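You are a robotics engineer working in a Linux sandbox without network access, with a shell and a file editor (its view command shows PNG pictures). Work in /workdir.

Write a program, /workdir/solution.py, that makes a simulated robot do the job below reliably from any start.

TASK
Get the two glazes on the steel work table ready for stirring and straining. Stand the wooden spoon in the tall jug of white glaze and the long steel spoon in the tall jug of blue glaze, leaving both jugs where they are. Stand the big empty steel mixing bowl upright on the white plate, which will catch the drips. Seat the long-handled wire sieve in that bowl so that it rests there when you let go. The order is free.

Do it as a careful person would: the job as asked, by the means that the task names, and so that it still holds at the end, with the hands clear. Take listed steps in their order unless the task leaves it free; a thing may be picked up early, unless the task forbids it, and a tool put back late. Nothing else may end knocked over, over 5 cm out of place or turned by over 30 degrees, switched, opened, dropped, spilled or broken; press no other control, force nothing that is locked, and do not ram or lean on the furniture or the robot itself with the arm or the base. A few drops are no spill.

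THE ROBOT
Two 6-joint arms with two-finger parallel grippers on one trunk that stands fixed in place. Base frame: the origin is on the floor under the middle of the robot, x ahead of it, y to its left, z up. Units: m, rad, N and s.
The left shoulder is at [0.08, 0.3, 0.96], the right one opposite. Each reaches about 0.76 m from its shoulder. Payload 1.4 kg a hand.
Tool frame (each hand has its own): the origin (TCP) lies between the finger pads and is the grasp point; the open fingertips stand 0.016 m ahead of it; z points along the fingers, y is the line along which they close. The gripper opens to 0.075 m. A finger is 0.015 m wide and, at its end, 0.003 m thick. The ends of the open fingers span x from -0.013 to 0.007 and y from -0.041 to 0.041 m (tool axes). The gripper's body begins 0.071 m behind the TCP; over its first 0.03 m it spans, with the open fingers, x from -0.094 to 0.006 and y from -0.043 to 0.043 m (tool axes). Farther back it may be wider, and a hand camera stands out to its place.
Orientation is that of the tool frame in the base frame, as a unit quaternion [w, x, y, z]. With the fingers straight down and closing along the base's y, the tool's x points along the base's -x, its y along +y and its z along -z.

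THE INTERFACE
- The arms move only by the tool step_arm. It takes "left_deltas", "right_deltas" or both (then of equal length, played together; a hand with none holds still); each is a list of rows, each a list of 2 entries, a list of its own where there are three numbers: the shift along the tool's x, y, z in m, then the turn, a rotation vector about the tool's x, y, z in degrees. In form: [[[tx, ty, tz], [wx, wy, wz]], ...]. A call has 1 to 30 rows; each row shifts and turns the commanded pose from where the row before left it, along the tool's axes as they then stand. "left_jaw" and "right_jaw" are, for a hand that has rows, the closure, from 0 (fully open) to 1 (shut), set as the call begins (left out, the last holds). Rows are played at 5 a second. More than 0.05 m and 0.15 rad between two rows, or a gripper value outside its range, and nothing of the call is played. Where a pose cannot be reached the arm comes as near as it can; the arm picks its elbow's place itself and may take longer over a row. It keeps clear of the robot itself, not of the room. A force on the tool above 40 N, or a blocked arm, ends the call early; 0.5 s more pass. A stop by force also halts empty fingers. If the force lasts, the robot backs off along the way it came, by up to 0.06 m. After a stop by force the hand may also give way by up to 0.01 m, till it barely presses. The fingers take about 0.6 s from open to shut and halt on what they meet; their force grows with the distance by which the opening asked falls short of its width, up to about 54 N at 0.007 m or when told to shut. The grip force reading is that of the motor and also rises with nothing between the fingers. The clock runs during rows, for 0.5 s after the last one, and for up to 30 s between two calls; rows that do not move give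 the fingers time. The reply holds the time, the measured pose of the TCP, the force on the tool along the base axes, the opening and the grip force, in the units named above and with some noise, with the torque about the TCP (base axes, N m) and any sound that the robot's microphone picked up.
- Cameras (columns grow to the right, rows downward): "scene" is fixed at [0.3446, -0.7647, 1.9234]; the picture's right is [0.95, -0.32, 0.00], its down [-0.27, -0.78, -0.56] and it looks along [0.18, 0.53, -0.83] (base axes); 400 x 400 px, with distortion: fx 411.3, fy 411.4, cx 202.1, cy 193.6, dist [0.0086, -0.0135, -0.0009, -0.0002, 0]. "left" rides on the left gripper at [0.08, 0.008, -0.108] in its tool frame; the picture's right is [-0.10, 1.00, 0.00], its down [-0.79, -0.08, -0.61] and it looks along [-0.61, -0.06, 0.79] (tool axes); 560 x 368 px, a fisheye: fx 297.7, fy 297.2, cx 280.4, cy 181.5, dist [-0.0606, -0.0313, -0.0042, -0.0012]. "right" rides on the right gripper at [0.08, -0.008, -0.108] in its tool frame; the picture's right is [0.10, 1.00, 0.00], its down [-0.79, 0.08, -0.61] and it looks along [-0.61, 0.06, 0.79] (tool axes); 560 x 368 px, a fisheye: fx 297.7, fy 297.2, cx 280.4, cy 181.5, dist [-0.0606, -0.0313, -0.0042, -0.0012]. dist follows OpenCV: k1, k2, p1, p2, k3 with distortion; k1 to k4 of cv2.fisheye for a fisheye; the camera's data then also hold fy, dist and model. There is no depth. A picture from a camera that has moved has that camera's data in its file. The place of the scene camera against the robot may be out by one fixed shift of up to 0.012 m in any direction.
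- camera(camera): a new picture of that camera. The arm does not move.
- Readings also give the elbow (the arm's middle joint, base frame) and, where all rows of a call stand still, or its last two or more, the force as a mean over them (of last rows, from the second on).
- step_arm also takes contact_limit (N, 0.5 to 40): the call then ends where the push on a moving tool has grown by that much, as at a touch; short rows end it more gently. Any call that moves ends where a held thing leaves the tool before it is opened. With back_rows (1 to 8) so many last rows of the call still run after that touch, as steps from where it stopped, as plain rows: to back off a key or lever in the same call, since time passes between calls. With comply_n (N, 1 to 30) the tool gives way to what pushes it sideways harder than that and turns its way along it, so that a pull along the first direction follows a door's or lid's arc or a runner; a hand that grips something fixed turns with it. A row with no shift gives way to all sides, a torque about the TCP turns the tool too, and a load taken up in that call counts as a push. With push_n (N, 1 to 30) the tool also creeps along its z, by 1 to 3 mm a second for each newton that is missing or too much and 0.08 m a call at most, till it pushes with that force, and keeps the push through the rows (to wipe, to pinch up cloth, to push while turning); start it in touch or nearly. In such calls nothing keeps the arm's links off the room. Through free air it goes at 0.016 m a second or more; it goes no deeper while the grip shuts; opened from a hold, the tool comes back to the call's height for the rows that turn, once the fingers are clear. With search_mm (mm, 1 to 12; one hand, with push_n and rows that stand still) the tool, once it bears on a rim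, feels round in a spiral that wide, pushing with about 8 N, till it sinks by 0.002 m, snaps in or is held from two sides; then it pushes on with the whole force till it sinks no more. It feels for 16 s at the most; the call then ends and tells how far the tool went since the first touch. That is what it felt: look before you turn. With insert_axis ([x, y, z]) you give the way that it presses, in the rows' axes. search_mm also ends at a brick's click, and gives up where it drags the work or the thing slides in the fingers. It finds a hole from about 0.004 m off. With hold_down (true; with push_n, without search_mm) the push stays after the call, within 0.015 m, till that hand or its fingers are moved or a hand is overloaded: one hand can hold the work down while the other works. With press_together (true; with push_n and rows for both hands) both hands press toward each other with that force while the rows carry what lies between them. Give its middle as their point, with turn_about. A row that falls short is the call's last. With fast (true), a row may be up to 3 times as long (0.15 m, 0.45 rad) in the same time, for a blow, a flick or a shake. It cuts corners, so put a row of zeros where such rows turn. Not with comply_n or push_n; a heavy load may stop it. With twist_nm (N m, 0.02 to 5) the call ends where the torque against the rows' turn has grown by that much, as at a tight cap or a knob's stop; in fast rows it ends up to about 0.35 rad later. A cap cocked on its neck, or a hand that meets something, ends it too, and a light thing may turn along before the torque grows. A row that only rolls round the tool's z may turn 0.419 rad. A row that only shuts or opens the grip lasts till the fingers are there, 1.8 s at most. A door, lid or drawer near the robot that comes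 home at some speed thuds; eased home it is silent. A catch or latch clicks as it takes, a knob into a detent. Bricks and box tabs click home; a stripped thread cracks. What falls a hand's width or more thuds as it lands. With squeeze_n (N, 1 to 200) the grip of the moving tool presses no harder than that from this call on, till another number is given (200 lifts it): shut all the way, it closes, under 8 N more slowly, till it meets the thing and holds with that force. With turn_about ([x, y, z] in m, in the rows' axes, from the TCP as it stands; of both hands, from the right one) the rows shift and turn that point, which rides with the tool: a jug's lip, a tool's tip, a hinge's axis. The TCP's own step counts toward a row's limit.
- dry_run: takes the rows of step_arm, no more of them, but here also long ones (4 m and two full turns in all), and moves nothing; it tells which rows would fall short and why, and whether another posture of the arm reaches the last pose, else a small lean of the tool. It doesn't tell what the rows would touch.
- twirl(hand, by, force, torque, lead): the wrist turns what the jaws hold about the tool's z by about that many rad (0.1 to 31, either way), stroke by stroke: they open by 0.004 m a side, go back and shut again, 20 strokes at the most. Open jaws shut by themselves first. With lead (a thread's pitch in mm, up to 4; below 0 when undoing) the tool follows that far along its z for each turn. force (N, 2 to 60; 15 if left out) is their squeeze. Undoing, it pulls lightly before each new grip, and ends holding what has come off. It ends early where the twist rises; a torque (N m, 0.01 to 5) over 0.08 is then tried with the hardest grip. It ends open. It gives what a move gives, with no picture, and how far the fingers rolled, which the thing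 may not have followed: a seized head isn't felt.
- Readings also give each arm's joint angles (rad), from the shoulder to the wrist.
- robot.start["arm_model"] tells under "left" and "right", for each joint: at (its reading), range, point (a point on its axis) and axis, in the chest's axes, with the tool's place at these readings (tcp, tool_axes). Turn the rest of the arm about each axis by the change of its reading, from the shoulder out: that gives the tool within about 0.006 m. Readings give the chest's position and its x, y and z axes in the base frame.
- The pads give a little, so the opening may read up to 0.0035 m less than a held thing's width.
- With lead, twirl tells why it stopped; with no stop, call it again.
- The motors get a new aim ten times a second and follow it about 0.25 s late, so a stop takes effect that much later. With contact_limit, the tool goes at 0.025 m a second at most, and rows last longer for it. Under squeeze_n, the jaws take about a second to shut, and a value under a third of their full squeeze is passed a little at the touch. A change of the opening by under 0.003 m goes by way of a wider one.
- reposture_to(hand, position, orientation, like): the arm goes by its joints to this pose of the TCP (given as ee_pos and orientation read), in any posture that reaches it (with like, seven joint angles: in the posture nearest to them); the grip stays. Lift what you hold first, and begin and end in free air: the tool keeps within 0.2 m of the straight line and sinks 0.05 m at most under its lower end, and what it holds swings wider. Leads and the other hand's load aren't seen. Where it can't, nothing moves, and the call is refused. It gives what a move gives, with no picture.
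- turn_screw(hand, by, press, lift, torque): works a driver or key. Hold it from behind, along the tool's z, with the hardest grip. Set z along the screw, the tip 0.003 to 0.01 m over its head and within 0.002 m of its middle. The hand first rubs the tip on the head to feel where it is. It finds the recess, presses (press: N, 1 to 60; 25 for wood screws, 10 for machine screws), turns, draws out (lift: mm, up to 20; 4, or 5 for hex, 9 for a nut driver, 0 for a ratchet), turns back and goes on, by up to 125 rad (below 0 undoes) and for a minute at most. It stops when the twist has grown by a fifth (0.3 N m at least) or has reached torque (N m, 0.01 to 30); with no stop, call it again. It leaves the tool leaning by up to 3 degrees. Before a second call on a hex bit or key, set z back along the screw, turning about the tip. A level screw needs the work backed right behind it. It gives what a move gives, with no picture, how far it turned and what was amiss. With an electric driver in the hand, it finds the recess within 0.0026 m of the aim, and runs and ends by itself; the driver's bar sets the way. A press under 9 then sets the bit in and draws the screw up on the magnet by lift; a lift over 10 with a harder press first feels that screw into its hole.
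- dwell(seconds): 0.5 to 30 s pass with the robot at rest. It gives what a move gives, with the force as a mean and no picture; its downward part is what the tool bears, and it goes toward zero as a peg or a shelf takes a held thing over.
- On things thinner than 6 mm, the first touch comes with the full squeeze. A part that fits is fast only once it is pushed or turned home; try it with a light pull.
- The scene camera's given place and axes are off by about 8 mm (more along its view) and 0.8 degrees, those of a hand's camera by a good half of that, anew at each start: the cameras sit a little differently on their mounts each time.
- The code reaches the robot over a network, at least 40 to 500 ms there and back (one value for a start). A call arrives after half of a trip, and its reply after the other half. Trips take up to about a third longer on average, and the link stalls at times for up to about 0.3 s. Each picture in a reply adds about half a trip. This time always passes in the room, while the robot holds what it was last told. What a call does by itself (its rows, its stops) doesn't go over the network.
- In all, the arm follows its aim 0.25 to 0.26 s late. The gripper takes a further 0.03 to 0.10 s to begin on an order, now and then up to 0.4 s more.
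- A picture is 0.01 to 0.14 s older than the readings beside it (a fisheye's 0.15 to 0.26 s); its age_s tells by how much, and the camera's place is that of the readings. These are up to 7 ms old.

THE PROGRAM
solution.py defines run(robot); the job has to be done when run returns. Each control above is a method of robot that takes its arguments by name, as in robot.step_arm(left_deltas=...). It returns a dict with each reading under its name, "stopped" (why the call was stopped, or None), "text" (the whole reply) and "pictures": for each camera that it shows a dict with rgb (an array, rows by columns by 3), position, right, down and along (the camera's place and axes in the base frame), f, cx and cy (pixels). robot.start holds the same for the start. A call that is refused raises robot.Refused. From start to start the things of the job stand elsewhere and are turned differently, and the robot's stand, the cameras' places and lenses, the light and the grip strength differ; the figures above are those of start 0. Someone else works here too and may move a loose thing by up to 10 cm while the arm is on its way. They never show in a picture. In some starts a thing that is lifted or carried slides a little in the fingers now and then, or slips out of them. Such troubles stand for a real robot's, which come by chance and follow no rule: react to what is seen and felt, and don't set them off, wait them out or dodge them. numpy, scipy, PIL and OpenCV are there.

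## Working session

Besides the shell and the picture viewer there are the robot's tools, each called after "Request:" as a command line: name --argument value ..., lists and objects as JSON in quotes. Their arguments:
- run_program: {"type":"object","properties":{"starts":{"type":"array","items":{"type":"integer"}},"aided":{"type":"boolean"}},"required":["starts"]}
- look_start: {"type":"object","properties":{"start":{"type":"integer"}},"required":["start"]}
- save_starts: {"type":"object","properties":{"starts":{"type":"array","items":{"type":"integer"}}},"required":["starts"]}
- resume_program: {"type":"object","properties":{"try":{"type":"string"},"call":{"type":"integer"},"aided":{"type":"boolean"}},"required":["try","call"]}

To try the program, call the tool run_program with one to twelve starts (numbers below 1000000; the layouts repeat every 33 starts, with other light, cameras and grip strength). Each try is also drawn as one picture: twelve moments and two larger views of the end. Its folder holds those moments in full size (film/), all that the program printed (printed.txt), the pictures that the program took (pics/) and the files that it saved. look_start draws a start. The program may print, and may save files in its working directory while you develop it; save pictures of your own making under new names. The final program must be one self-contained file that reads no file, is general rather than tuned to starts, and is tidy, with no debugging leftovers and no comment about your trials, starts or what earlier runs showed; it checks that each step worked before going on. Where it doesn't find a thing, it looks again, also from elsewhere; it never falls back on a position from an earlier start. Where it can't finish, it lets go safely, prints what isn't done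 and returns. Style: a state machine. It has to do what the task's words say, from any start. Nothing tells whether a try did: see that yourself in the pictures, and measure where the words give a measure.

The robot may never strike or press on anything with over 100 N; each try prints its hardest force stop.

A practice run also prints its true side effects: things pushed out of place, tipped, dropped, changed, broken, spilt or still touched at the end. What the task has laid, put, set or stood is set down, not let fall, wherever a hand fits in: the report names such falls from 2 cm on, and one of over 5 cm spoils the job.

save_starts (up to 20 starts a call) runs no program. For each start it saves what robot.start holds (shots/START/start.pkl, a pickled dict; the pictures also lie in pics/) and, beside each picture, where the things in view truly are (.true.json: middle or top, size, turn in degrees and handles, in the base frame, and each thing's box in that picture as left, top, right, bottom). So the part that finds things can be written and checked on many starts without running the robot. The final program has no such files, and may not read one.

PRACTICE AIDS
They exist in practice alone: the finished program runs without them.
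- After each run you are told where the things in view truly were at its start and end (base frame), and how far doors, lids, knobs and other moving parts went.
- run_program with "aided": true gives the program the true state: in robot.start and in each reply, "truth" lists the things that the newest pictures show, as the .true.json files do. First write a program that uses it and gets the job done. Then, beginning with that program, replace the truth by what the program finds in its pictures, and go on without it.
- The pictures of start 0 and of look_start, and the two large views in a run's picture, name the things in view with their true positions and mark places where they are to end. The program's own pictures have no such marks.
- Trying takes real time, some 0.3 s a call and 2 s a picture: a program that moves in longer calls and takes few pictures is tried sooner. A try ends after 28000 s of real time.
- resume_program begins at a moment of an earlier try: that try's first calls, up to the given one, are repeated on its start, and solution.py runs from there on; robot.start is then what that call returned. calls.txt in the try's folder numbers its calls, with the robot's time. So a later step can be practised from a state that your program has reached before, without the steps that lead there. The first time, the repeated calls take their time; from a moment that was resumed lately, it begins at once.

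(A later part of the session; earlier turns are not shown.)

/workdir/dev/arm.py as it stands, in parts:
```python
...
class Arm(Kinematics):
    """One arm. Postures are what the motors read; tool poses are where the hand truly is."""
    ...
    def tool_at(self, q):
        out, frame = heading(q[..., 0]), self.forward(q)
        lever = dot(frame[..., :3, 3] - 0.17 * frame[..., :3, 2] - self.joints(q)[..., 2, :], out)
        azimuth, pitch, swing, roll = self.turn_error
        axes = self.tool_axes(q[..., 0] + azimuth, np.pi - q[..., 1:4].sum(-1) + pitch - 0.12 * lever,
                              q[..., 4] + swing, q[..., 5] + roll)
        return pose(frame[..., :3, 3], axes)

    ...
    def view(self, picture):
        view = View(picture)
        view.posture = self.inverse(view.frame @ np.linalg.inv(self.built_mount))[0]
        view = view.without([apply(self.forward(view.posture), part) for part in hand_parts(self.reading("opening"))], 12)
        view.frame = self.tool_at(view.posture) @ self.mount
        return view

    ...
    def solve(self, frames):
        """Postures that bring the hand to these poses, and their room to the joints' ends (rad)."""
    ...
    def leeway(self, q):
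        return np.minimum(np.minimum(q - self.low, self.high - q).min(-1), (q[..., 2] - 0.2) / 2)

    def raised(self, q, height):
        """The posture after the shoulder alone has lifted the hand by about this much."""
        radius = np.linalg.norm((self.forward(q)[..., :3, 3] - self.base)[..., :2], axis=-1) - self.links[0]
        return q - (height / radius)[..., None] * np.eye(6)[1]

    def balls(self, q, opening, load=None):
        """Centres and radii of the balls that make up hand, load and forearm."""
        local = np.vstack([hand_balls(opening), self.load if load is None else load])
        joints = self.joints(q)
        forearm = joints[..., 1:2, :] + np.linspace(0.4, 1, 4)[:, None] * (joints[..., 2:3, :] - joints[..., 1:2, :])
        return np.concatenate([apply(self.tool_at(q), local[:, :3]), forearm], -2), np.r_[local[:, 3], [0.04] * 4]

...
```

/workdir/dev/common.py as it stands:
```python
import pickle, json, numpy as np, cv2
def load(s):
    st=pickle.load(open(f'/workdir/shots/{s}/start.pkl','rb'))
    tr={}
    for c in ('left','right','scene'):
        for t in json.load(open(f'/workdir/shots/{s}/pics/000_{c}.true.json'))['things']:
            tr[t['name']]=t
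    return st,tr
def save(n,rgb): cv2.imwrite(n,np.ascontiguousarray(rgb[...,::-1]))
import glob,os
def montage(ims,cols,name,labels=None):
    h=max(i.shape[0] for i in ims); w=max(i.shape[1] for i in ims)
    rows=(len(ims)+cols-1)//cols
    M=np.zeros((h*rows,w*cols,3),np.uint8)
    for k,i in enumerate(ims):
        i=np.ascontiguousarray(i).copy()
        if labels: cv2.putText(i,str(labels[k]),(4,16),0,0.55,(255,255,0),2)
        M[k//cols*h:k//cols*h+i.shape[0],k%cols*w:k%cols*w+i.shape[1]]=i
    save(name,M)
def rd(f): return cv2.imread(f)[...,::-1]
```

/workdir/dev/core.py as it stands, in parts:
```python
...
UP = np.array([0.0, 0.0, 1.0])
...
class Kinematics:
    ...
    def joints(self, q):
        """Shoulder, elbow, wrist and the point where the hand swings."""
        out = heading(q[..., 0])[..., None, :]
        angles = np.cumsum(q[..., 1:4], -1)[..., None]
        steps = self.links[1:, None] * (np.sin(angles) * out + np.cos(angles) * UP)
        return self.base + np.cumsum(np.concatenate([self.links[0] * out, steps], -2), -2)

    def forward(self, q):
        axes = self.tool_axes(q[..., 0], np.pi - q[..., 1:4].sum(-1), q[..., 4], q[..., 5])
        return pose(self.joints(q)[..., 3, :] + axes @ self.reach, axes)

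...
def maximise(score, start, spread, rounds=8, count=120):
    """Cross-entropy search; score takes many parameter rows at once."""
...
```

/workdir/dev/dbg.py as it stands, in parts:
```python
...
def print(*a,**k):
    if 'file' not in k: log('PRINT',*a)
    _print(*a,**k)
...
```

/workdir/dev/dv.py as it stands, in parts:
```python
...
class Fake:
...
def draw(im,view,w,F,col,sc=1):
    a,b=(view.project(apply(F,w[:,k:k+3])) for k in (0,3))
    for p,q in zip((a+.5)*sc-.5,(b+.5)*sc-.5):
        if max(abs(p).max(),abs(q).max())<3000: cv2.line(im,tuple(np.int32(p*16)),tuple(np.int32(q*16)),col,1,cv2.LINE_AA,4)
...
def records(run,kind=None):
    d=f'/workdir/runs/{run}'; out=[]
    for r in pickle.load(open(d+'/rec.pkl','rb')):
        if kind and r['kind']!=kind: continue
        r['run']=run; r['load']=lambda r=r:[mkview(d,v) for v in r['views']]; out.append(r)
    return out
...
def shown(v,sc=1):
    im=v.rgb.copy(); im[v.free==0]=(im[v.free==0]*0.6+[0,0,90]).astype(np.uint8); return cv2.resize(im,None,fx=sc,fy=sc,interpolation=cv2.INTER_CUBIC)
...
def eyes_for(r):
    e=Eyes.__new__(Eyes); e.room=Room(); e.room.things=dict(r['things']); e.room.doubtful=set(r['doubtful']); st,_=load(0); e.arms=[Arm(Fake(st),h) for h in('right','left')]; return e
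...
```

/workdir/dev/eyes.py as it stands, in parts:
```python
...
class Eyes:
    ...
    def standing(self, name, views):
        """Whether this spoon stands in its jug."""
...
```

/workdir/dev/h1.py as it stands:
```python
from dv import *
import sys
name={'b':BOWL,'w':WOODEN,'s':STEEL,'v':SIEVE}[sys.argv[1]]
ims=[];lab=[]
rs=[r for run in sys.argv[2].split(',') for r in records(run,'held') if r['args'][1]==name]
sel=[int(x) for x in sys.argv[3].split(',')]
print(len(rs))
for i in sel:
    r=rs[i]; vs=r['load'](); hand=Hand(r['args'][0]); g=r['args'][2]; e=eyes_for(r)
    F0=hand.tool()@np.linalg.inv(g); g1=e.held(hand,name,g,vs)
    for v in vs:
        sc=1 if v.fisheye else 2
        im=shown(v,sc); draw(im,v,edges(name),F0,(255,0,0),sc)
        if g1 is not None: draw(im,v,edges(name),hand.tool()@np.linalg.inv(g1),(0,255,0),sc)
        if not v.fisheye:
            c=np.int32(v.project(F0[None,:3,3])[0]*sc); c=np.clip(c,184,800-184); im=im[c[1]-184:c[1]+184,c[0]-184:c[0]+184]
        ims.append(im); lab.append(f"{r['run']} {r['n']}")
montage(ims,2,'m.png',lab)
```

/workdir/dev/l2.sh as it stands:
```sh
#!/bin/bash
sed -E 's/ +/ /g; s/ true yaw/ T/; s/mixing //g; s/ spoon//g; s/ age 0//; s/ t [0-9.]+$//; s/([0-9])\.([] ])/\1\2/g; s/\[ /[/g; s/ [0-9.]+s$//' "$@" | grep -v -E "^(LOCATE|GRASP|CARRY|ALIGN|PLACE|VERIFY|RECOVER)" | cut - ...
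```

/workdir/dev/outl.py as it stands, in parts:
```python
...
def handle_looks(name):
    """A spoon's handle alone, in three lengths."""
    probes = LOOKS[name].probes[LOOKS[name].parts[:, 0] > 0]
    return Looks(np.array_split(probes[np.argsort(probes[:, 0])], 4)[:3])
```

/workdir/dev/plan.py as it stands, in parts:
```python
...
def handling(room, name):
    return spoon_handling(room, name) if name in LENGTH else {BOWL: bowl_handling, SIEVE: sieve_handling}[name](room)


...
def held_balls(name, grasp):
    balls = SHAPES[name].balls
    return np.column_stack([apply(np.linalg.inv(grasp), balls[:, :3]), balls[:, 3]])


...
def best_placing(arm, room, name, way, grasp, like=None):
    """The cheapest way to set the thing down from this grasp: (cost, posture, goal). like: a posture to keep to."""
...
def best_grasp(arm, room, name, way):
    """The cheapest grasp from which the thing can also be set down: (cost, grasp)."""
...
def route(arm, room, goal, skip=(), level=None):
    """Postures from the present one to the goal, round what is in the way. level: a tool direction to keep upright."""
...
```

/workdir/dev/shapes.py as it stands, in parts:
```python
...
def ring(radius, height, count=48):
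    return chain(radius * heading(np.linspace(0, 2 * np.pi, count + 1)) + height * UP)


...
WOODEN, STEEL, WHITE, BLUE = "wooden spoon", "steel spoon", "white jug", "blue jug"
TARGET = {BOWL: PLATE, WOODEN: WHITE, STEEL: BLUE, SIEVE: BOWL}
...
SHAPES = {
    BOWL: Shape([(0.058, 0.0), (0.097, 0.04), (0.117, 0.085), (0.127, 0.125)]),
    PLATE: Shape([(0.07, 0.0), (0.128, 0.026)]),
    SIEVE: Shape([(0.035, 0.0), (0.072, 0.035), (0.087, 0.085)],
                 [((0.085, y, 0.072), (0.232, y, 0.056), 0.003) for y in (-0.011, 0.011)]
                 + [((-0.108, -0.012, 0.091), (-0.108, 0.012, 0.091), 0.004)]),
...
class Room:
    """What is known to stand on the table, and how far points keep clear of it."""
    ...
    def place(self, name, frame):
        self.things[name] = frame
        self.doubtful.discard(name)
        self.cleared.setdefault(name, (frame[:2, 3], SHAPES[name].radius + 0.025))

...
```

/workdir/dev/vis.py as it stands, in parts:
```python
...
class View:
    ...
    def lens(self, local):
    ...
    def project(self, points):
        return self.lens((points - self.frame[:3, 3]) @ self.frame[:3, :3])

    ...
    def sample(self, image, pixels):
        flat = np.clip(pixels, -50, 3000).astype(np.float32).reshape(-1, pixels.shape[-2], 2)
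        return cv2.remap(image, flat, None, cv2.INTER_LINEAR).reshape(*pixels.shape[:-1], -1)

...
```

View /workdir/dev/m.png

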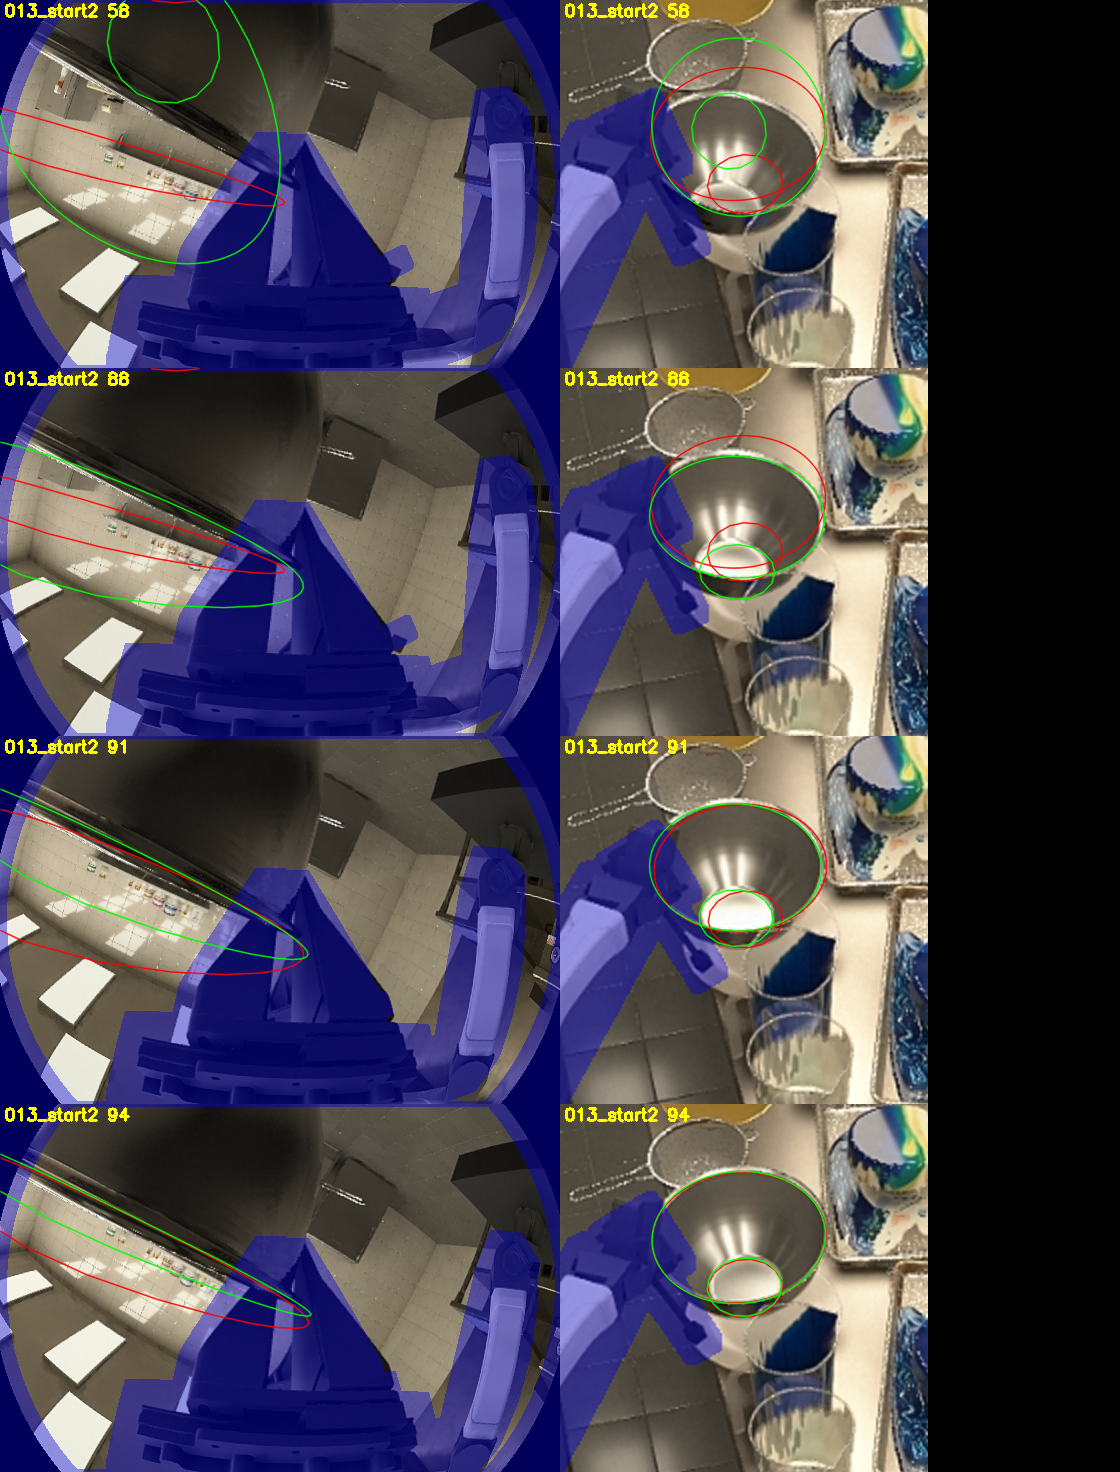

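```bash
cd /workdir/dev; OMP_NUM_THREADS=1 python3 h1.py s 013_start2,013_start27,013_start5 0,1,2; for s in 2 27 5; do ./l2.sh ../runs/013_start$s/log.txt | grep -E "steel" | grep -v APPROACH | head -24; echo; done
```

```text
3
 search steel True 0.98 at [0.52 -0.398 0.9 ] yaw 89 tilt 0 ERR [-0 2 -1] h [-0 2 0] T 90 tilt 0
 recheck steel [79 77] 1.03 at [0.52 -0.395 0.9 ] yaw 89 tilt 0 ERR [2 6 -1] h [1 7 -1] T 89 tilt 14
TURN steel call 212
 search steel True 0.99 at [0.519 -0.359 0.9 ] yaw 57 tilt 0 ERR [0 5 -1] h [-0 6 -1] T 57 tilt 17
 recheck steel [84 83] 1.01 at [0.521 -0.36 0.9 ] yaw 58 tilt 0 ERR [2 4 -1] h [2 5 -1] T 57 tilt 17
 held steel 0.29 shift [-36 -2 -14] turn [0 -6 2] open 0.0153 at [0.41 -0.073 1.32 ] yaw 37 tilt 129 ERR [-10 -9 30] h [-8 -13 29] T 27 tilt 127
 held steel 0.27 shift [20 -0 6] turn [0 8 0] open 0.0151 at [0.434 -0.062 1.271] yaw 34 tilt 110 ERR [-2 -4 10] h [4 -5 11] T 20 tilt 117
 standing steel True 0.50 at [0.5 0.008 1.035] yaw -60 tilt 110 ERR [-2 -6 -1] h [-1 -6 -1] T -53 tilt 112
END 302 594.8 {'bowl': 2, 'wooden': 3, 'steel': 2, 'sieve': 1} cpu 68

 search steel True 0.76 at [0.661 -0.401 0.9 ] yaw -3 tilt 0 ERR [-6 0 -1] h [-6 0 0] T -3 tilt 0
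 recheck steel [83 150] 0.55 at [0.661 -0.402 0.9 ] yaw -4 tilt 0 ERR [-6 -1 -1] h [-6 -1 0] T -3 tilt 0
TURN steel call 184
 search steel True 0.85 at [0.536 -0.398 0.9 ] yaw 56 tilt 0 ERR [-8 -3 -1] h [-8 -1 0] T 58 tilt 0
 recheck steel [91 114] 0.80 at [0.536 -0.399 0.9 ] yaw 58 tilt 0 ERR [-8 -4 -1] h [-7 -4 0] T 58 tilt 0
 held steel 0.22 shift [-10 -1 -3] turn [1 6 1] open 0.0161 at [0.333 -0.177 1.276] yaw 26 tilt 124 ERR [-8 -9 5] h [-3 -7 9] T 25 tilt 133
 standing steel True 0.52 at [0.408 -0.142 1.037] yaw 19 tilt 81 ERR [-15 -10 10] h [-6 -7 11] T 22 tilt 115
END 405 831.8 {'bowl': 1, 'wooden': 8, 'steel': 2, 'sieve': 1} cpu 102

 search steel True 0.87 at [0.563 -0.451 0.9 ] yaw 89 tilt 0 ERR [-7 -1 -1] h [-8 -1 0] T 90 tilt 0
 search steel True 0.80 at [0.558 -0.451 0.9 ] yaw 90 tilt 0 ERR [-6 -1 -1] h [-6 -1 -1] T 89 tilt 14
 search steel True 0.79 at [0.558 -0.451 0.9 ] yaw 90 tilt 0 ERR [-6 -1 -1] h [-6 -1 -1] T 89 tilt 14
 search steel True 0.78 at [0.557 -0.451 0.9 ] yaw 90 tilt 0 ERR [-7 -1 -1] h [-6 -1 -1] T 89 tilt 14
 !!MOVED steel [0.56, -0.45, 0.911] 86.0 14 -> [0.549, -0.446, 0.911] 83.0 14 calls 255 256
 !!MOVED steel [0.549, -0.446, 0.911] 83.0 14 -> [0.535, -0.44, 0.911] 81.0 14 calls 278 279
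 !!MOVED steel [0.535, -0.44, 0.911] 81.0 14 -> [0.528, -0.438, 0.911] 77.0 14 calls 284 285
 !!MOVED steel [0.525, -0.437, 0.911] 75.0 14 -> [0.51, -0.432, 0.911] 67.0 14 calls 341 342
 search steel False 0.58 at [0.503 -0.433 0.9 ] yaw 68 tilt 0 ERR [-7 -1 -1] h [-5 -1 -1] T 67 tilt 14
 standing steel True 0.54 at [0.586 -0.098 1.04 ] yaw 131 tilt 98 ERR [85 330 127] h [103 360 164] T 67 tilt 14
FINISH steel call 362
END 364 743.5 {'bowl': 8, 'wooden': 1, 'steel': 5} cpu 80
```

View /workdir/dev/m.png

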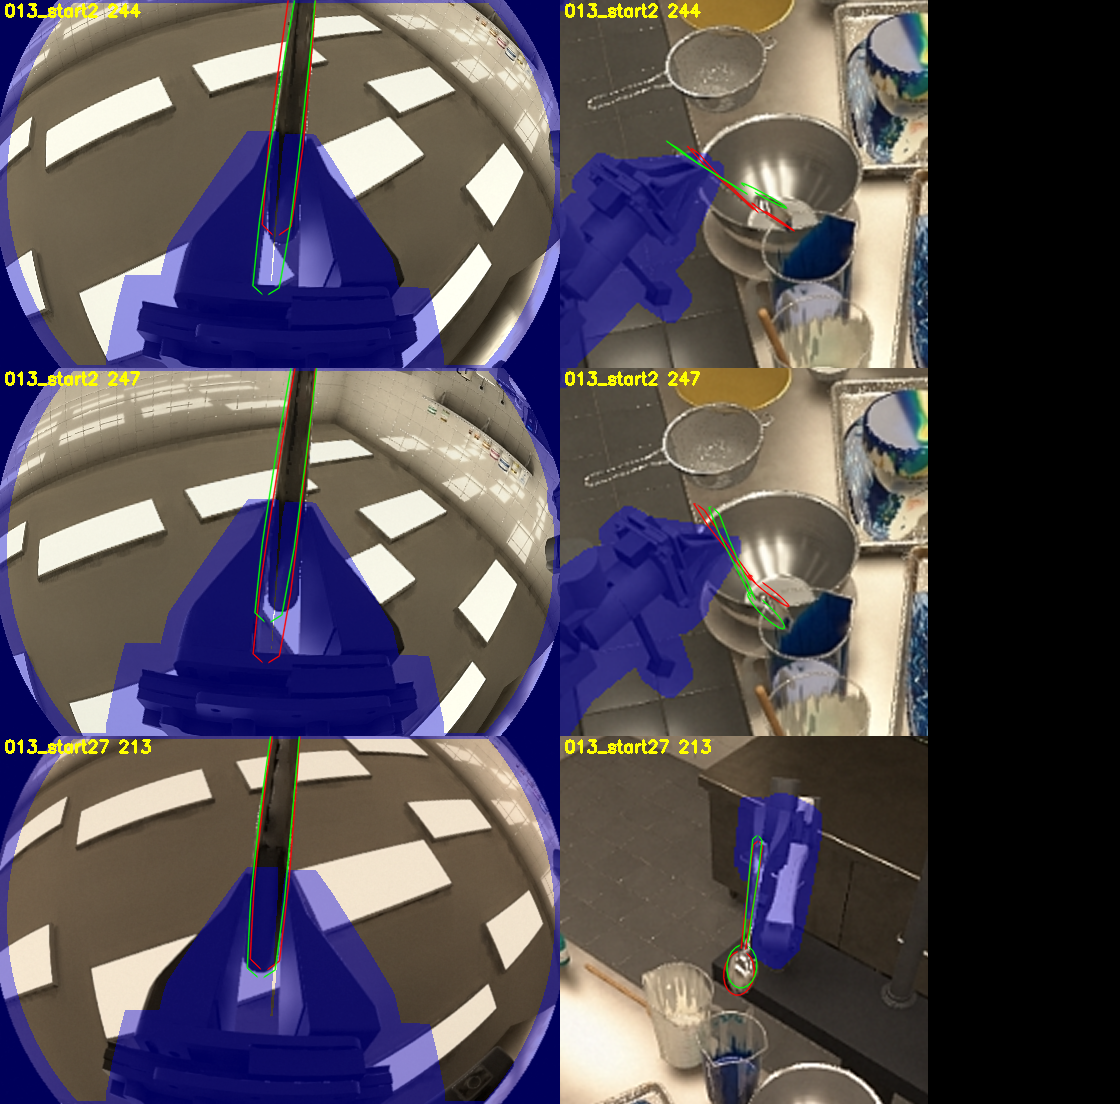

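```bash
cd /workdir/dev; ./l2.sh ../runs/013_start27/log.txt | grep -v MOVED | sed -n 12,75p; cat > t1.py <<'E'
from dv import *
st,tr=load(27); a=Arm(Fake(st),'right'); print(np.degrees(a.low),np.degrees(a.high),a.links,a.base,a.reach)
E
python3 t1.py
```

```text
 bottles [0.426 -0.799] [0.438 -0.747] [0.425 -0.694]
APPROACH bowl call 45
 plan right direct [-0.121 0 0.108] [0.2 -0.26 -0.94] [-17 43 31 89 -12 -105]
 recheck bowl [105 126] 0.83 at [0.658 -0.528 0.9 ] yaw 0 tilt 0 ERR [-2 3 1] T -3 tilt 0
 grip 0.0 -> 0.0167 call 54
 over change inf [50 24 60 80 -13 -102]
 held bowl 0.49 shift [-1 -6 -2] turn [1 -4 -0] open 0.0167 at [0.425 0.094 1.045] yaw 67 tilt 12 ERR [5 2 3] T 68 tilt 14
 recheck plate [76 69] 1.09 at [0.462 0.11 0.9 ] yaw -0 tilt 0 ERR [-3 0 0] T 90 tilt 0
 over change 0.09 [52 23 63 78 -18 -100]
 grip 0.05 -> 0.0506 call 63
 search bowl True 0.84 at [0.465 0.092 0.905] yaw 0 tilt 0 ERR [-3 -7 1] T 57 tilt 0
APPROACH wooden call 77
 plan right direct [-0.091 0 0.018] [-0.09 -0 -1 ] [-40 41 49 87 -5 52]
 recheck wooden [49 64] 0.77 at [0.407 -0.479 0.9 ] yaw 91 tilt 0 ERR [-3 1 0] h [-2 1 0] T 90 tilt 0
 grip 0.0 -> 0.0112 call 87
PRINT CARRY: no free way for the arm
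 grip 0.036 -> 0.0361 call 91
 search wooden True 0.74 at [0.399 -0.477 0.9 ] yaw 90 tilt 0 ERR [-9 3 0] h [-7 4 0] T 90 tilt 0
APPROACH wooden call 104
 plan right direct [-0.091 0 0.018] [-0.09 -0 -1 ] [-41 40 50 86 -5 51]
 recheck wooden [49 64] 0.77 at [0.405 -0.478 0.9 ] yaw 91 tilt 0 ERR [-3 2 0] h [-1 3 0] T 90 tilt 0
 grip 0.0 -> 0.0112 call 113
PRINT CARRY: no free way for the arm
 grip 0.036 -> 0.0361 call 117
 search wooden True 0.73 at [0.397 -0.478 0.9 ] yaw 90 tilt 0 ERR [-9 3 0] h [-8 4 0] T 90 tilt 0
APPROACH wooden call 130
 plan right direct [-0.091 0 0.018] [-0.09 -0 -1 ] [-41 40 50 86 -5 51]
 recheck wooden [49 64] 0.76 at [0.403 -0.479 0.9 ] yaw 91 tilt 0 ERR [-3 2 0] h [-2 3 0] T 90 tilt 0
 grip 0.0 -> 0.0112 call 139
PRINT CARRY: no free way for the arm
 grip 0.036 -> 0.0363 call 143
 search wooden True 0.72 at [0.396 -0.48 0.9 ] yaw 91 tilt 0 ERR [-8 3 0] h [-7 3 0] T 90 tilt 0
APPROACH wooden call 156
 plan right direct [-0.091 0 0.018] [-0.09 -0 -1 ] [-41 40 50 86 -5 51]
 recheck wooden [48 63] 0.77 at [0.401 -0.48 0.9 ] yaw 91 tilt 0 ERR [-3 3 0] h [-2 3 0] T 90 tilt 0
 grip 0.0 -> 0.011 call 167
PRINT CARRY: no free way for the arm
 grip 0.036 -> 0.0361 call 171
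APPROACH steel call 172
 plan right TURN [-0.076 0 0.019] [0.5 0 -0.87] [-11 42 49 58 2 -4]
 recheck steel [83 150] 0.55 at [0.661 -0.402 0.9 ] yaw -4 tilt 0 ERR [-6 -1 -1] h [-6 -1 0] T -3 tilt 0
 grip 0.0 -> 0.0156 call 184
TURN steel call 184
 grip 0.036 -> 0.0356 call 187
 search steel True 0.85 at [0.536 -0.398 0.9 ] yaw 56 tilt 0 ERR [-8 -3 -1] h [-8 -1 0] T 58 tilt 0
APPROACH steel call 200
 plan right direct [-0.086 0 0.02 ] [0.26 -0 -0.97] [-32 41 53 85 13 95]
 recheck steel [91 114] 0.80 at [0.536 -0.399 0.9 ] yaw 58 tilt 0 ERR [-8 -4 -1] h [-7 -4 0] T 58 tilt 0
 grip 0.0 -> 0.0161 call 208
 over change inf [25 -18 109 8 -2 2]
 held steel 0.22 shift [-10 -1 -3] turn [1 6 1] open 0.0161 at [0.333 -0.177 1.276] yaw 26 tilt 124 ERR [-8 -9 5] h [-3 -7 9] T 25 tilt 133
 recheck blue jug [33 53] 0.62 at [0.458 -0.114 0.9 ] yaw 15 tilt 0 ERR [-2 -1 0] T 16 tilt 0
 over change 0.07 [25 -16 111 4 -1 2]
 grip 0.036 -> 0.0361 call 218
 standing steel True 0.52 at [0.408 -0.142 1.037] yaw 19 tilt 81 ERR [-15 -10 10] h [-6 -7 11] T 22 tilt 115
APPROACH sieve call 231
 plan left direct [0.165 0 0.062] [-0.72 -0 -0.69] [32 -12 115 33 -24 27]
 recheck sieve [57 137] 0.42 at [0.539 0.439 0.9 ] yaw 179 tilt 0 ERR [-2 1 1] h [-2 3 0] T -180 tilt 0
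 grip 0.0 -> 0.0253 call 242
 over change inf [-7 3 73 87 -19 54]
 held sieve 0.41 shift [1 -1 -4] turn [1 0 1] open 0.0253 at [0.399 0.14 1.102] yaw 126 tilt 23 ERR [-2 -4 3] h [2 -1 4] T 128 tilt 23
 recheck bowl [88 119] 0.74 at [0.466 0.092 0.905] yaw -0 tilt 0 ERR [-2 -7 1] T 57 tilt 0
 over change 0.03 [-7 3 74 86 -19 53]
 grip 0.06 -> 0.0603 call 251
[-148.    -87.98  -11.76  -74.25  -88.   -118.01] [173.   118.02 161.24 101.75  88.   117.99] [0.02 0.26 0.25 0.07] [ 0.06 -0.3   0.96] [0.04 0.   0.17]
```

```bash
cd /workdir/dev; ./l2.sh ../runs/013_start27/log.txt | grep -v MOVED | sed -n 76,110p; cat ../runs/013_start27/printed.txt | head -20; ls ../runs/013_start27 ../runs/013_start27/film; grep -n -i reach ../runs/013_start27/calls.txt | head
```

```text
 search bowl True 0.80 at [0.465 0.092 0.905] yaw 0 tilt 0 ERR [-3 -7 1] T 57 tilt 0
 seated True 0.69 at [0.45 0.126 0.928] yaw 122 tilt 22 ERR [-0 -6 4] h [-1 -4 -0] T 123 tilt 24
 search wooden True 0.73 at [0.395 -0.482 0.9 ] yaw 91 tilt 0 ERR [-8 3 0] h [-7 4 0] T 91 tilt 0
APPROACH wooden call 276
 plan right direct [-0.091 0 0.018] [-0.17 -0 -0.98] [-40 37 55 81 -9 51]
 recheck wooden [48 63] 0.76 at [0.4 -0.484 0.9 ] yaw 91 tilt 0 ERR [-3 1 0] h [-1 2 0] T 91 tilt 0
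 grip 0.0 -> 0.0112 call 288
PRINT CARRY: right hand out of reach, approached as far as the arm can
 grip 0.036 -> 0.0363 call 294
 search wooden True 0.73 at [0.397 -0.487 0.9 ] yaw 91 tilt 0 ERR [-8 3 0] h [-7 3 0] T 90 tilt 0
APPROACH wooden call 307
 plan right direct [-0.091 0 0.018] [-0.17 -0 -0.98] [-40 38 53 82 -9 51]
 recheck wooden [49 64] 0.76 at [0.403 -0.489 0.9 ] yaw 91 tilt 0 ERR [-2 1 0] h [-1 1 0] T 90 tilt 0
 grip 0.0 -> 0.011 call 319
PRINT CARRY: right hand out of reach, approached as far as the arm can
 grip 0.036 -> 0.0363 call 325
 search wooden True 0.73 at [0.396 -0.489 0.9 ] yaw 90 tilt 0 ERR [-9 3 0] h [-7 3 0] T 90 tilt 0
APPROACH wooden call 338
 plan right direct [-0.091 0 0.018] [-0.17 -0 -0.98] [-41 38 53 82 -9 51]
 recheck wooden [50 66] 0.75 at [0.402 -0.491 0.9 ] yaw 91 tilt 0 ERR [-3 1 0] h [-1 1 0] T 90 tilt 0
 grip 0.0 -> 0.0112 call 348
PRINT CARRY: right hand out of reach, approached as far as the arm can
 grip 0.036 -> 0.0361 call 354
 search wooden True 0.73 at [0.397 -0.495 0.9 ] yaw 89 tilt 0 ERR [-8 3 0] h [-7 4 0] T 89 tilt 0
APPROACH wooden call 367
 plan right direct [-0.091 0 0.019] [-0.26 -0 -0.97] [-40 35 58 77 -13 52]
 recheck wooden [50 67] 0.74 at [0.402 -0.499 0.9 ] yaw 90 tilt 0 ERR [-3 -1 0] h [-1 0 0] T 89 tilt 0
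 grip 0.0 -> 0.011 call 377
 over change inf [16 -31 147 -54 -20 -7]
 held wooden 0.44 shift [-11 -1 -3] turn [0 -3 0] open 0.011 at [0.246 -0.325 1.287] yaw 11 tilt 146 ERR [-0 -2 0] h [0 -3 1] T 10 tilt 147
 recheck white jug [20 47] 0.43 at [0.431 -0.268 0.9 ] yaw -74 tilt 0 ERR [-6 1 -0] T -75 tilt 0
 over change 0.16 [16 -33 143 -45 -21 -6]
 held wooden 0.45 shift [-0 -0 -3] turn [0 -0 -0] open 0.011 at [0.251 -0.323 1.28 ] yaw 11 tilt 143 ERR [-2 -3 -2] h [-2 -3 -2] T 10 tilt 143
 recheck white jug [20 47] 0.44 at [0.431 -0.268 0.9 ] yaw -74 tilt 0 ERR [-6 1 -0] T -75 tilt 0
 over change 0.01 [15 -32 143 -44 -20 -6]
CARRY: no free way for the arm
CARRY: no free way for the arm
CARRY: no free way for the arm
CARRY: no free way for the arm
CARRY: right hand out of reach, approached as far as the arm can
CARRY: right hand out of reach, approached as far as the arm can
CARRY: right hand out of reach, approached as far as the arm can
../runs/013_start27:
calls.txt
film
film.png
log.txt
pics
printed.txt
rec.pkl
solution.py

../runs/013_start27/film:
00_0s.png
01_53s.png
02_117s.png
03_180s.png
04_248s.png
05_359s.png
06_436s.png
07_552s.png
08_621s.png
09_702s.png
10_772s.png
11_832s.png
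```

```bash
cd /workdir/dev; cat > t2.py <<'E'
from dv import *
st,tr=load(27)
rs=[r for r in records('013_start27','recheck') if r['args'][0]==WOODEN]
print([r['n'] for r in rs])
for r in (rs[0],rs[4]):
    a=Arm(Fake(st),'right'); a.turn_error=np.radians([0,0,0,0.]); room=Room()
    for n,f in r['things'].items(): room.place(n,f)
    room.cleared.update({n:(f[:2,3],SHAPES[n].radius+0.025) for n,f in rs[0]['things'].items()})
    way=handling(room,WOODEN); c,g=best_grasp(a,room,WOODEN,way); q0=a.solve(room.things[WOODEN]@g)[0]; q1=a.raised(q0,0.1)
    cost,q,goal=best_placing(a,room,WOODEN,way,g); print(c,cost,np.degrees(q0).round(),np.degrees(q).round())
    a.posture=lambda:q1; a.jaw=0.0; a.load=held_balls(WOODEN,g); a.load[:,3]+=0.12*np.linalg.norm(a.load[:,:3],axis=1)
    try:
        p=route(a,room,a.raised(q,0.265),(WOODEN,))
        for x in p[::2]: print(np.degrees(x).round(),a.forward(x)[:3,3],a.joints(x)[3])
    except Setback as e: print(e)
E
OMP_NUM_THREADS=1 python3 t2.py; grep calibrated ../runs/013_start27/log.txt
```

```text
[81, 109, 134, 162, 282, 313, 342, 373]
0.04027295128946432 0.01924804960058476 [-41.  42.  47.  88.  -4.  48.] [  3. -41. 140. -24.   3.   1.]
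no free way for the arm
0.03642749244504042 0.01924804960058476 [-42.  42.  47.  88.  -4.  47.] [  3. -41. 140. -24.   3.   1.]
no free way for the arm
  calibrated right [ 0.6 -0.8  1.6 -2.1]
  calibrated left [ 0.9 -2.5  0.3 -2.1]
```

```bash
cd /workdir/dev; ./l2.sh ../runs/013_start2/log.txt | sed -n 12,90p | cut -c1-150
```

```text
 bottles [0.481 -0.694] [0.492 -0.642] [0.48 -0.59]
APPROACH bowl call 45
 plan right direct [-0.105 0.06 0.108] [0.51 0.62 -0.6 ] [-15 25 63 64 47 -69]
 recheck bowl [106 117] 0.91 at [0.647 -0.396 0.9 ] yaw -1 tilt 0 ERR [-3 4 1] T 90 tilt 0
 grip 0.0 -> 0.0088 call 54
 over change inf [52 42 38 52 27 -38]
 held bowl 0.20 shift [21 -5 -4] turn [-2 -44 -8] open 0.0073 at [0.48 0.262 1.062] yaw 40 tilt 47 ERR [19 35 63] T 125 tilt 11
 recheck plate [6 12] 0.48 at [0.514 0.209 0.9 ] yaw -0 tilt 0 ERR [-1 -1 0] T 90 tilt 0
PRINT ALIGN: no way to set the bowl down as it is held
 !!MOVED bowl [0.463, 0.181, 1.041] 125.0 11 -> [0.598, -0.388, 1.006] 87.0 11 calls 58 59
 !!MOVED bowl [0.598, -0.388, 1.006] 87.0 11 -> [0.645, -0.396, 0.968] 90.0 7 calls 59 60
 !!MOVED bowl [0.645, -0.396, 0.968] 90.0 7 -> [0.637, -0.392, 0.962] 90.0 0 calls 60 61
 grip 0.05 -> 0.0498 call 61
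 search bowl True 0.84 at [0.634 -0.387 0.9 ] yaw 1 tilt 0 ERR [-3 5 1] T 90 tilt 0
APPROACH bowl call 74
 plan right direct [-0.105 0.06 0.108] [0.51 0.62 -0.6 ] [-15 23 66 64 48 -71]
 recheck bowl [104 117] 0.90 at [0.635 -0.388 0.9 ] yaw 0 tilt 0 ERR [-2 4 1] T 90 tilt 0
 !!MOVED bowl [0.637, -0.392, 0.962] 90.0 0 -> [0.634, -0.394, 0.964] 88.0 1 calls 83 84
 grip 0.0 -> 0.0085 call 84
 over change inf [52 42 38 52 27 -38]
 held bowl 0.51 shift [-19 -3 32] turn [16 11 19] open 0.0078 at [0.47 0.163 1.001] yaw 8 tilt 4 ERR [2 -21 11] T 122 tilt 8
 recheck plate [6 11] 0.52 at [0.513 0.209 0.9 ] yaw -0 tilt 0 ERR [-2 -1 0] T 90 tilt 0
 over change 0.17 [51 40 46 43 31 -45]
 held bowl 0.60 shift [-17 -0 24] turn [6 2 8] open 0.0078 at [0.473 0.195 0.99 ] yaw 4 tilt 6 ERR [-4 -12 5] T 128 tilt 7
 recheck plate [3 11] 0.29 at [0.514 0.208 0.9 ] yaw -0 tilt 0 ERR [-1 -2 0] T 90 tilt 0
 over change 0.14 [52 38 49 40 23 -44]
 held bowl 0.59 shift [17 -1 -18] turn [-11 -6 -8] open 0.0078 at [0.484 0.189 1.006] yaw 14 tilt 6 ERR [-4 -8 2] T 124 tilt 7
 recheck plate [4 12] 0.38 at [0.513 0.208 0.9 ] yaw -0 tilt 0 ERR [-2 -2 0] T 90 tilt 0
 over change 0.04 [52 38 47 42 24 -45]
 grip 0.05 -> 0.0497 call 99
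 search bowl True 0.96 at [0.516 0.217 0.905] yaw -0 tilt 0 ERR [-1 -1 1] T 125 tilt 0
APPROACH wooden call 113
 plan right direct [-0.091 0 0.018] [-0.17 -0 -0.98] [-24 40 50 87 -9 64]
 recheck wooden [42 47] 0.90 at [0.46 -0.376 0.9 ] yaw 90 tilt 0 ERR [-0 4 0] h [-0 4 0] T 90 tilt 0
 grip 0.0 -> 0.0112 call 120
 STOP 122 stopped in row 8 (right hand): the held thing left the tool; the comma 
PRINT CARRY: stopped in row 8 (right hand): the held thing left the tool; the commanded pose is now the measured one
 grip 0.036 -> 0.036 call 123
 search wooden True 0.77 at [0.469 -0.416 0.9 ] yaw 91 tilt 0 ERR [-0 5 0] h [-1 5 0] T 90 tilt 13
APPROACH wooden call 136
 plan right direct [-0.071 0 0.019] [-0.26 -0 -0.97] [-24 42 46 87 -13 63]
 recheck wooden [51 55] 0.92 at [0.468 -0.41 0.9 ] yaw 91 tilt 0 ERR [-1 11 0] h [-1 11 0] T 90 tilt 13
 grip 0.0 -> 0.0111 call 146
 over change inf [11 -15 131 -46 14 3]
 held wooden 0.52 shift [-28 -0 1] turn [1 -3 1] open 0.0111 at [0.309 -0.206 1.324] yaw 16 tilt 134 ERR [2 -3 6] h [4 -5 6] T 13 tilt 130
 recheck white jug [36 57] 0.64 at [0.487 -0.171 0.9 ] yaw -75 tilt 0 ERR [-0 -2 -0] T -75 tilt 0
PRINT ALIGN: no way to set the wooden down as it is held
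 !!MOVED wooden [0.302, -0.206, 1.313] 13.0 130 -> [0.502, -0.461, 1.093] 85.0 47 calls 151 152
 !!MOVED wooden [0.502, -0.461, 1.093] 85.0 47 -> [0.472, -0.421, 0.995] 90.0 24 calls 152 153
 !!MOVED wooden [0.472, -0.421, 0.995] 90.0 24 -> [0.469, -0.42, 0.91] 90.0 12 calls 153 154
 grip 0.036 -> 0.036 call 155
 search wooden True 0.78 at [0.469 -0.414 0.9 ] yaw 91 tilt 0 ERR [-0 6 0] h [-0 6 0] T 90 tilt 13
APPROACH wooden call 168
 plan right direct [-0.071 0 0.02 ] [-0.26 -0.05 -0.96] [-25 38 52 82 -12 62]
 recheck wooden [50 52] 0.96 at [0.469 -0.409 0.9 ] yaw 91 tilt 0 ERR [0 11 0] h [-0 11 0] T 90 tilt 13
 grip 0.0 -> 0.0111 call 180
 over change inf [17 -16 139 -57 1 -2]
 held wooden 0.58 shift [-21 0 0] turn [0 -1 1] open 0.0111 at [0.294 -0.225 1.319] yaw 19 tilt 140 ERR [6 -0 0] h [8 -2 2] T 17 tilt 141
 recheck white jug [37 57] 0.64 at [0.487 -0.171 0.9 ] yaw -75 tilt 0 ERR [-0 -2 -0] T -75 tilt 0
 over change 0.06 [17 -16 142 -59 2 -3]
 grip 0.036 -> 0.036 call 190
 standing wooden True 0.72 at [0.452 -0.182 1.045] yaw 14 tilt 104 ERR [4 -2 -8] h [3 -3 -9] T 11 tilt 101
APPROACH steel call 203
 plan right TURN [-0.026 0 0.02 ] [0 -0.1 -0.99] [-10 41 49 85 1 -101]
 recheck steel [79 77] 1.03 at [0.52 -0.395 0.9 ] yaw 89 tilt 0 ERR [2 6 -1] h [1 7 -1] T 89 tilt 14
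 grip 0.0 -> 0.0111 call 212
TURN steel call 212
 grip 0.036 -> 0.036 call 214
 search steel True 0.99 at [0.519 -0.359 0.9 ] yaw 57 tilt 0 ERR [0 5 -1] h [-0 6 -1] T 57 tilt 17
APPROACH steel call 227
 plan right direct [-0.086 0 0.02 ] [0.26 -0 -0.97] [-29 35 63 82 15 93]
 recheck steel [84 83] 1.01 at [0.521 -0.36 0.9 ] yaw 58 tilt 0 ERR [2 4 -1] h [2 5 -1] T 57 tilt 17
 grip 0.0 -> 0.0157 call 239
 over change inf [32 3 88 9 3 -2]
 held steel 0.29 shift [-36 -2 -14] turn [0 -6 2] open 0.0153 at [0.41 -0.073 1.32 ] yaw 37 tilt 129 ERR [-10 -9 30] h [-8 -13 29] T 27 tilt 127
 recheck blue jug [32 55] 0.59 at [0.508 -0.011 0.9 ] yaw 15 tilt 0 ERR [-2 2 0] T 16 tilt 0
 over change 0.30 [32 13 73 26 2 -4]
 held steel 0.27 shift [20 -0 6] turn [0 8 0] open 0.0151 at [0.434 -0.062 1.271] yaw 34 tilt 110 ERR [-2 -4 10] h [4 -5 11] T 20 tilt 117
 recheck blue jug [34 51] 0.67 at [0.507 -0.011 0.9 ] yaw 15 tilt 0 ERR [-2 2 0] T 16 tilt 0
```

```bash
cd /workdir/dev; cat > h2.py <<'E'
from dv import *
import sys
name={'w':WOODEN,'s':STEEL}[sys.argv[1]]
ims=[];lab=[]
rs=[r for run in sys.argv[2].split(',') for r in records(run,'standing') if r['args'][0]==name]
print(len(rs))
for r in [rs[int(i)] for i in sys.argv[3].split(',')]:
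    vs=r['load'](); e=eyes_for(r); e.room.things.pop(name,None); ok=e.standing(name,vs); F=e.room.things.get(name)
    for v in vs[:6]:
        sc=2 if v.fisheye else 3
        im=shown(v,sc)
        if F is not None: draw(im,v,handle_looks(name).probes[[0,1,-1,-2]],F,(0,255,0),sc)
        c=np.int32(v.project(e.room.things[TARGET[name]][None,:3,3]+0.15*UP)[0]*sc); im=np.pad(im,((500,500),(500,500),(0,0))); c=np.clip(c+500,170,2000)
        ims.append(im[c[1]-170:c[1]+170,c[0]-140:c[0]+140]); lab.append(f"{r['run']} {r['n']}")
montage(ims,6,'m.png',lab)
E
OMP_NUM_THREADS=1 python3 h2.py s 013_start2,013_start27,013_start5 0,1,2
```

```text
3
```

View /workdir/dev/m.png

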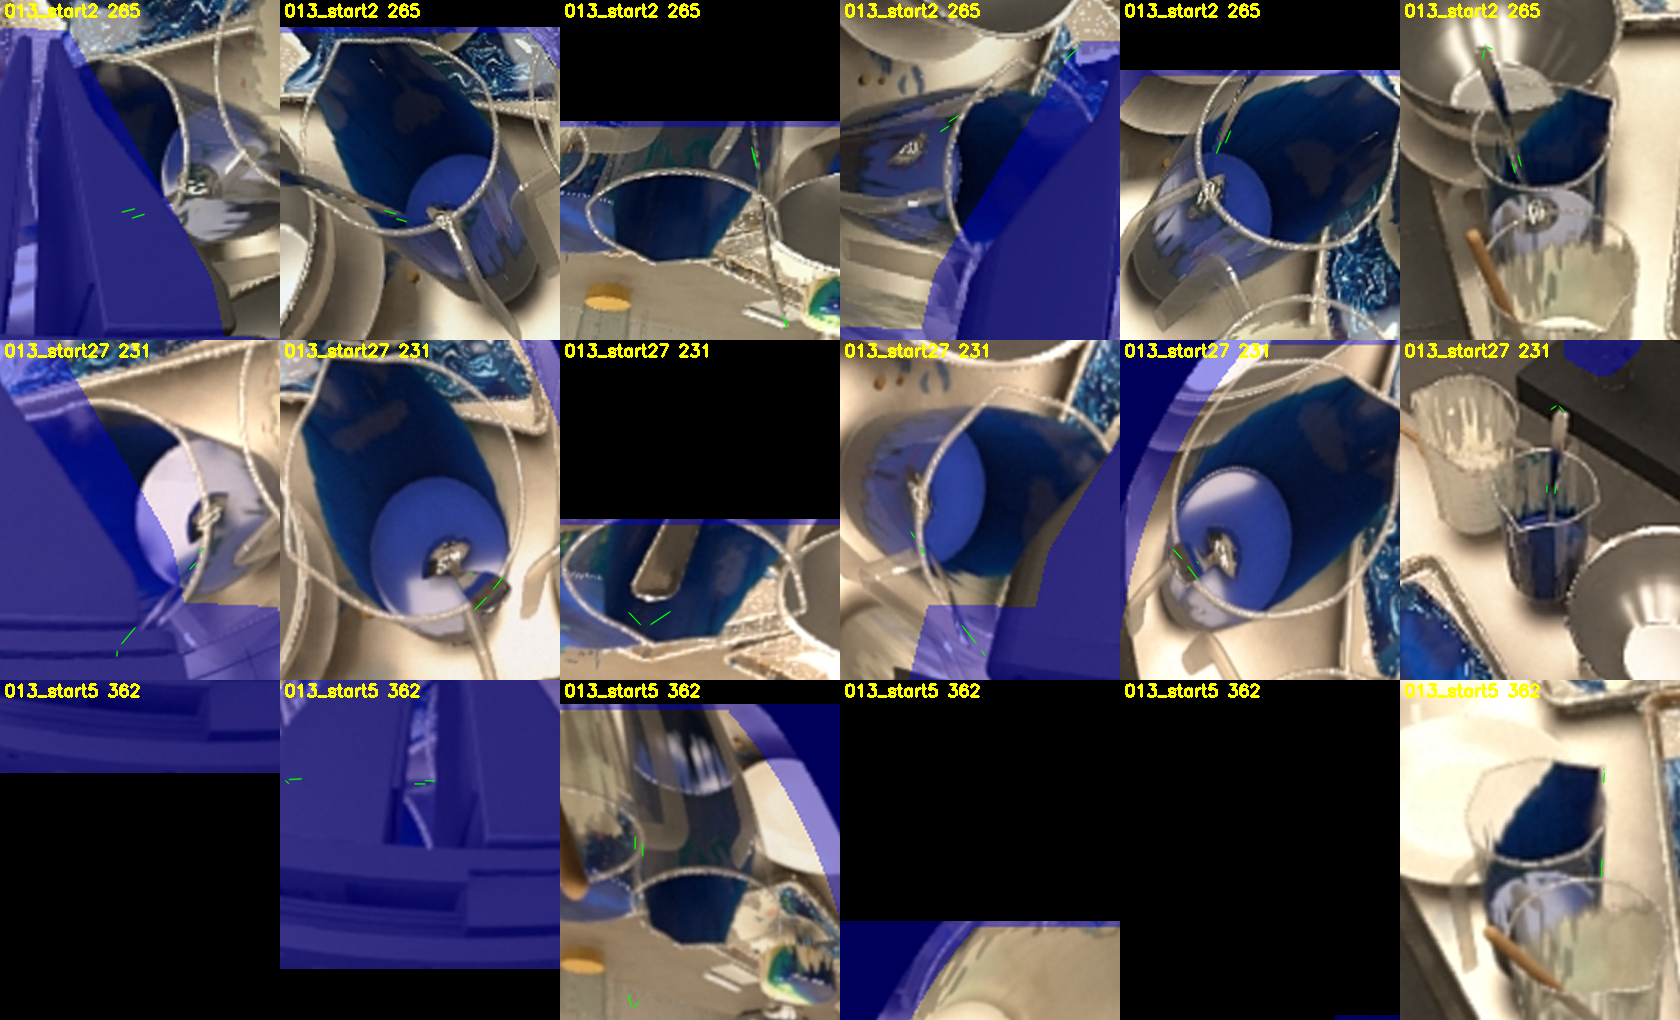

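```bash
cd /workdir/dev; cat > t3.py <<'E'
from dv import *
st,tr=load(0)
for hand in ('left','right'):
    a=Arm(Fake(st),hand); a.reply={hand+'_opening':0.004}; v=a.view(st['pictures'][hand])
    P=[]
    for dx,dy in ((0,0),(.05,0),(-.05,-.05),(-.05,.15),(0.0,.05)):
        o=np.array([dx,dy,0])
        pl=np.array([.515,.16,0])+o
        P+=list(ring(.127,.925,8)[:,0]+pl)+list(ring(.127,1.15,8)[:,0]+pl)
        if hand=='left':
            for j in ((.487,-.219,0),(.51,-.062,0)):
                j=np.array(j)+o; P+=list(ring(.065,1.1,4)[:,0]+j)+list(np.linspace(j+[-.02,0,1.17],j+[-.14,-.02,1.42],8))
        else: P+=list(np.linspace(pl+[-.12,0,1.15],pl+[-.15,.2,1.25],6))
    P=np.array(P)
    W=np.vstack([P]+[ring(.13,z,16)[:,0]+[.44,.3,0] for z in (1.05,1.2)]*(hand=='left'))
    sg=np.sign(a.base[1]); res=[]
    def sc(q):
        F=a.tool_at(q)@a.mount; loc=np.einsum('nij,nki->nkj',F[:,:3,:3],P[None]-F[:,None,:3,3]); px=v.lens(loc)
        fr=cv2.GaussianBlur(v.free.astype(np.float32),(0,0),12); cov=v.sample(fr,px)[...,0].mean(1)
        pts,rad=a.balls(q,0.004); d=(np.linalg.norm(pts[:,::3,None]-W[None,None],axis=-1)-rad[::3,None]).min((1,2))
        low=(pts[...,2]-rad).min(1); inner=(pts[...,1]*sg-rad).min(1); dist=np.linalg.norm(F[:,:3,3]-P.mean(0),axis=1)
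        sc.info=cov,d,low,inner,dist,a.leeway(q),F[:,:3,3]
        return cov-5*np.maximum(.17-d,0)-5*np.maximum(1.17-low,0)-5*np.maximum(.33-inner,0)-3*np.maximum(.25-a.leeway(q),0)-.3*dist-.03*q[:,4]**2-np.maximum(-.7-q[:,1],0)
    for roll in (-1.7,-.8,0,.8,1.7):
        q=maximise(sc,[sg*.5,-.3,1.6,.6,-sg*.6,roll],[.5,.4,.4,.5,.4,.5],14,120); s=sc(q[None])[0]
        print(hand,'%.2f'%s,np.degrees(q).round(),[np.round(x[0],2) for x in sc.info],a.forward(q)[:3,3])
E
OMP_NUM_THREADS=1 python3 t3.py
```

```text
left -0.14 [ 44.   3.  41.  47. -18. -76.] [np.float32(0.0), np.float64(0.17), np.float64(1.26), np.float64(0.33), np.float64(0.47), np.float64(0.26), array([0.37, 0.41, 1.37])] [0.43 0.53 1.39]
left -0.14 [ 43.   3.  41.  44. -21. -77.] [np.float32(0.0), np.float64(0.17), np.float64(1.26), np.float64(0.33), np.float64(0.47), np.float64(0.26), array([0.37, 0.41, 1.37])] [0.44 0.52 1.4 ]
left 0.56 [ 60.  -2.  43.  54. -73.  46.] [np.float32(0.81), np.float64(0.18), np.float64(1.26), np.float64(0.33), np.float64(0.64), np.float64(0.27), array([0.26, 0.59, 1.32])] [0.35 0.51 1.37]
left 0.65 [ 64.   6.  53.  60. -72.  61.] [np.float32(0.9), np.float64(0.17), np.float64(1.17), np.float64(0.38), np.float64(0.69), np.float64(0.27), array([0.26, 0.66, 1.21])] [0.36 0.59 1.25]
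left 0.69 [ 68.   5.  47.  86. -66.  75.] [np.float32(0.94), np.float64(0.17), np.float64(1.18), np.float64(0.37), np.float64(0.69), np.float64(0.28), array([0.2 , 0.64, 1.21])] [0.32 0.58 1.24]
right 0.75 [-28.  11.  40.  84.  61. -71.] [np.float32(1.0), np.float64(0.36), np.float64(1.18), np.float64(0.33), np.float64(0.72), np.float64(0.25), array([ 0.4 , -0.49,  1.21])] [ 0.46 -0.38  1.23]
right 0.74 [-32.   7.  47.  84.  58. -75.] [np.float32(1.0), np.float64(0.38), np.float64(1.17), np.float64(0.33), np.float64(0.75), np.float64(0.31), array([ 0.37, -0.51,  1.2 ])] [ 0.45 -0.4   1.22]
right 0.76 [-27.  12.  41.  78.  42. -64.] [np.float32(1.0), np.float64(0.38), np.float64(1.18), np.float64(0.33), np.float64(0.75), np.float64(0.26), array([ 0.39, -0.52,  1.21])] [ 0.49 -0.42  1.21]
right 0.74 [-21.  20.  45.  41.  65. -59.] [np.float32(1.0), np.float64(0.35), np.float64(1.18), np.float64(0.33), np.float64(0.71), np.float64(0.29), array([ 0.54, -0.48,  1.21])] [ 0.58 -0.35  1.25]
right -0.18 [-25.  12.  59.  42.   6.  68.] [np.float32(0.0), np.float64(0.36), np.float64(1.18), np.float64(0.33), np.float64(0.6), np.float64(0.42), array([ 0.48, -0.37,  1.2 ])] [ 0.56 -0.47  1.19]
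```

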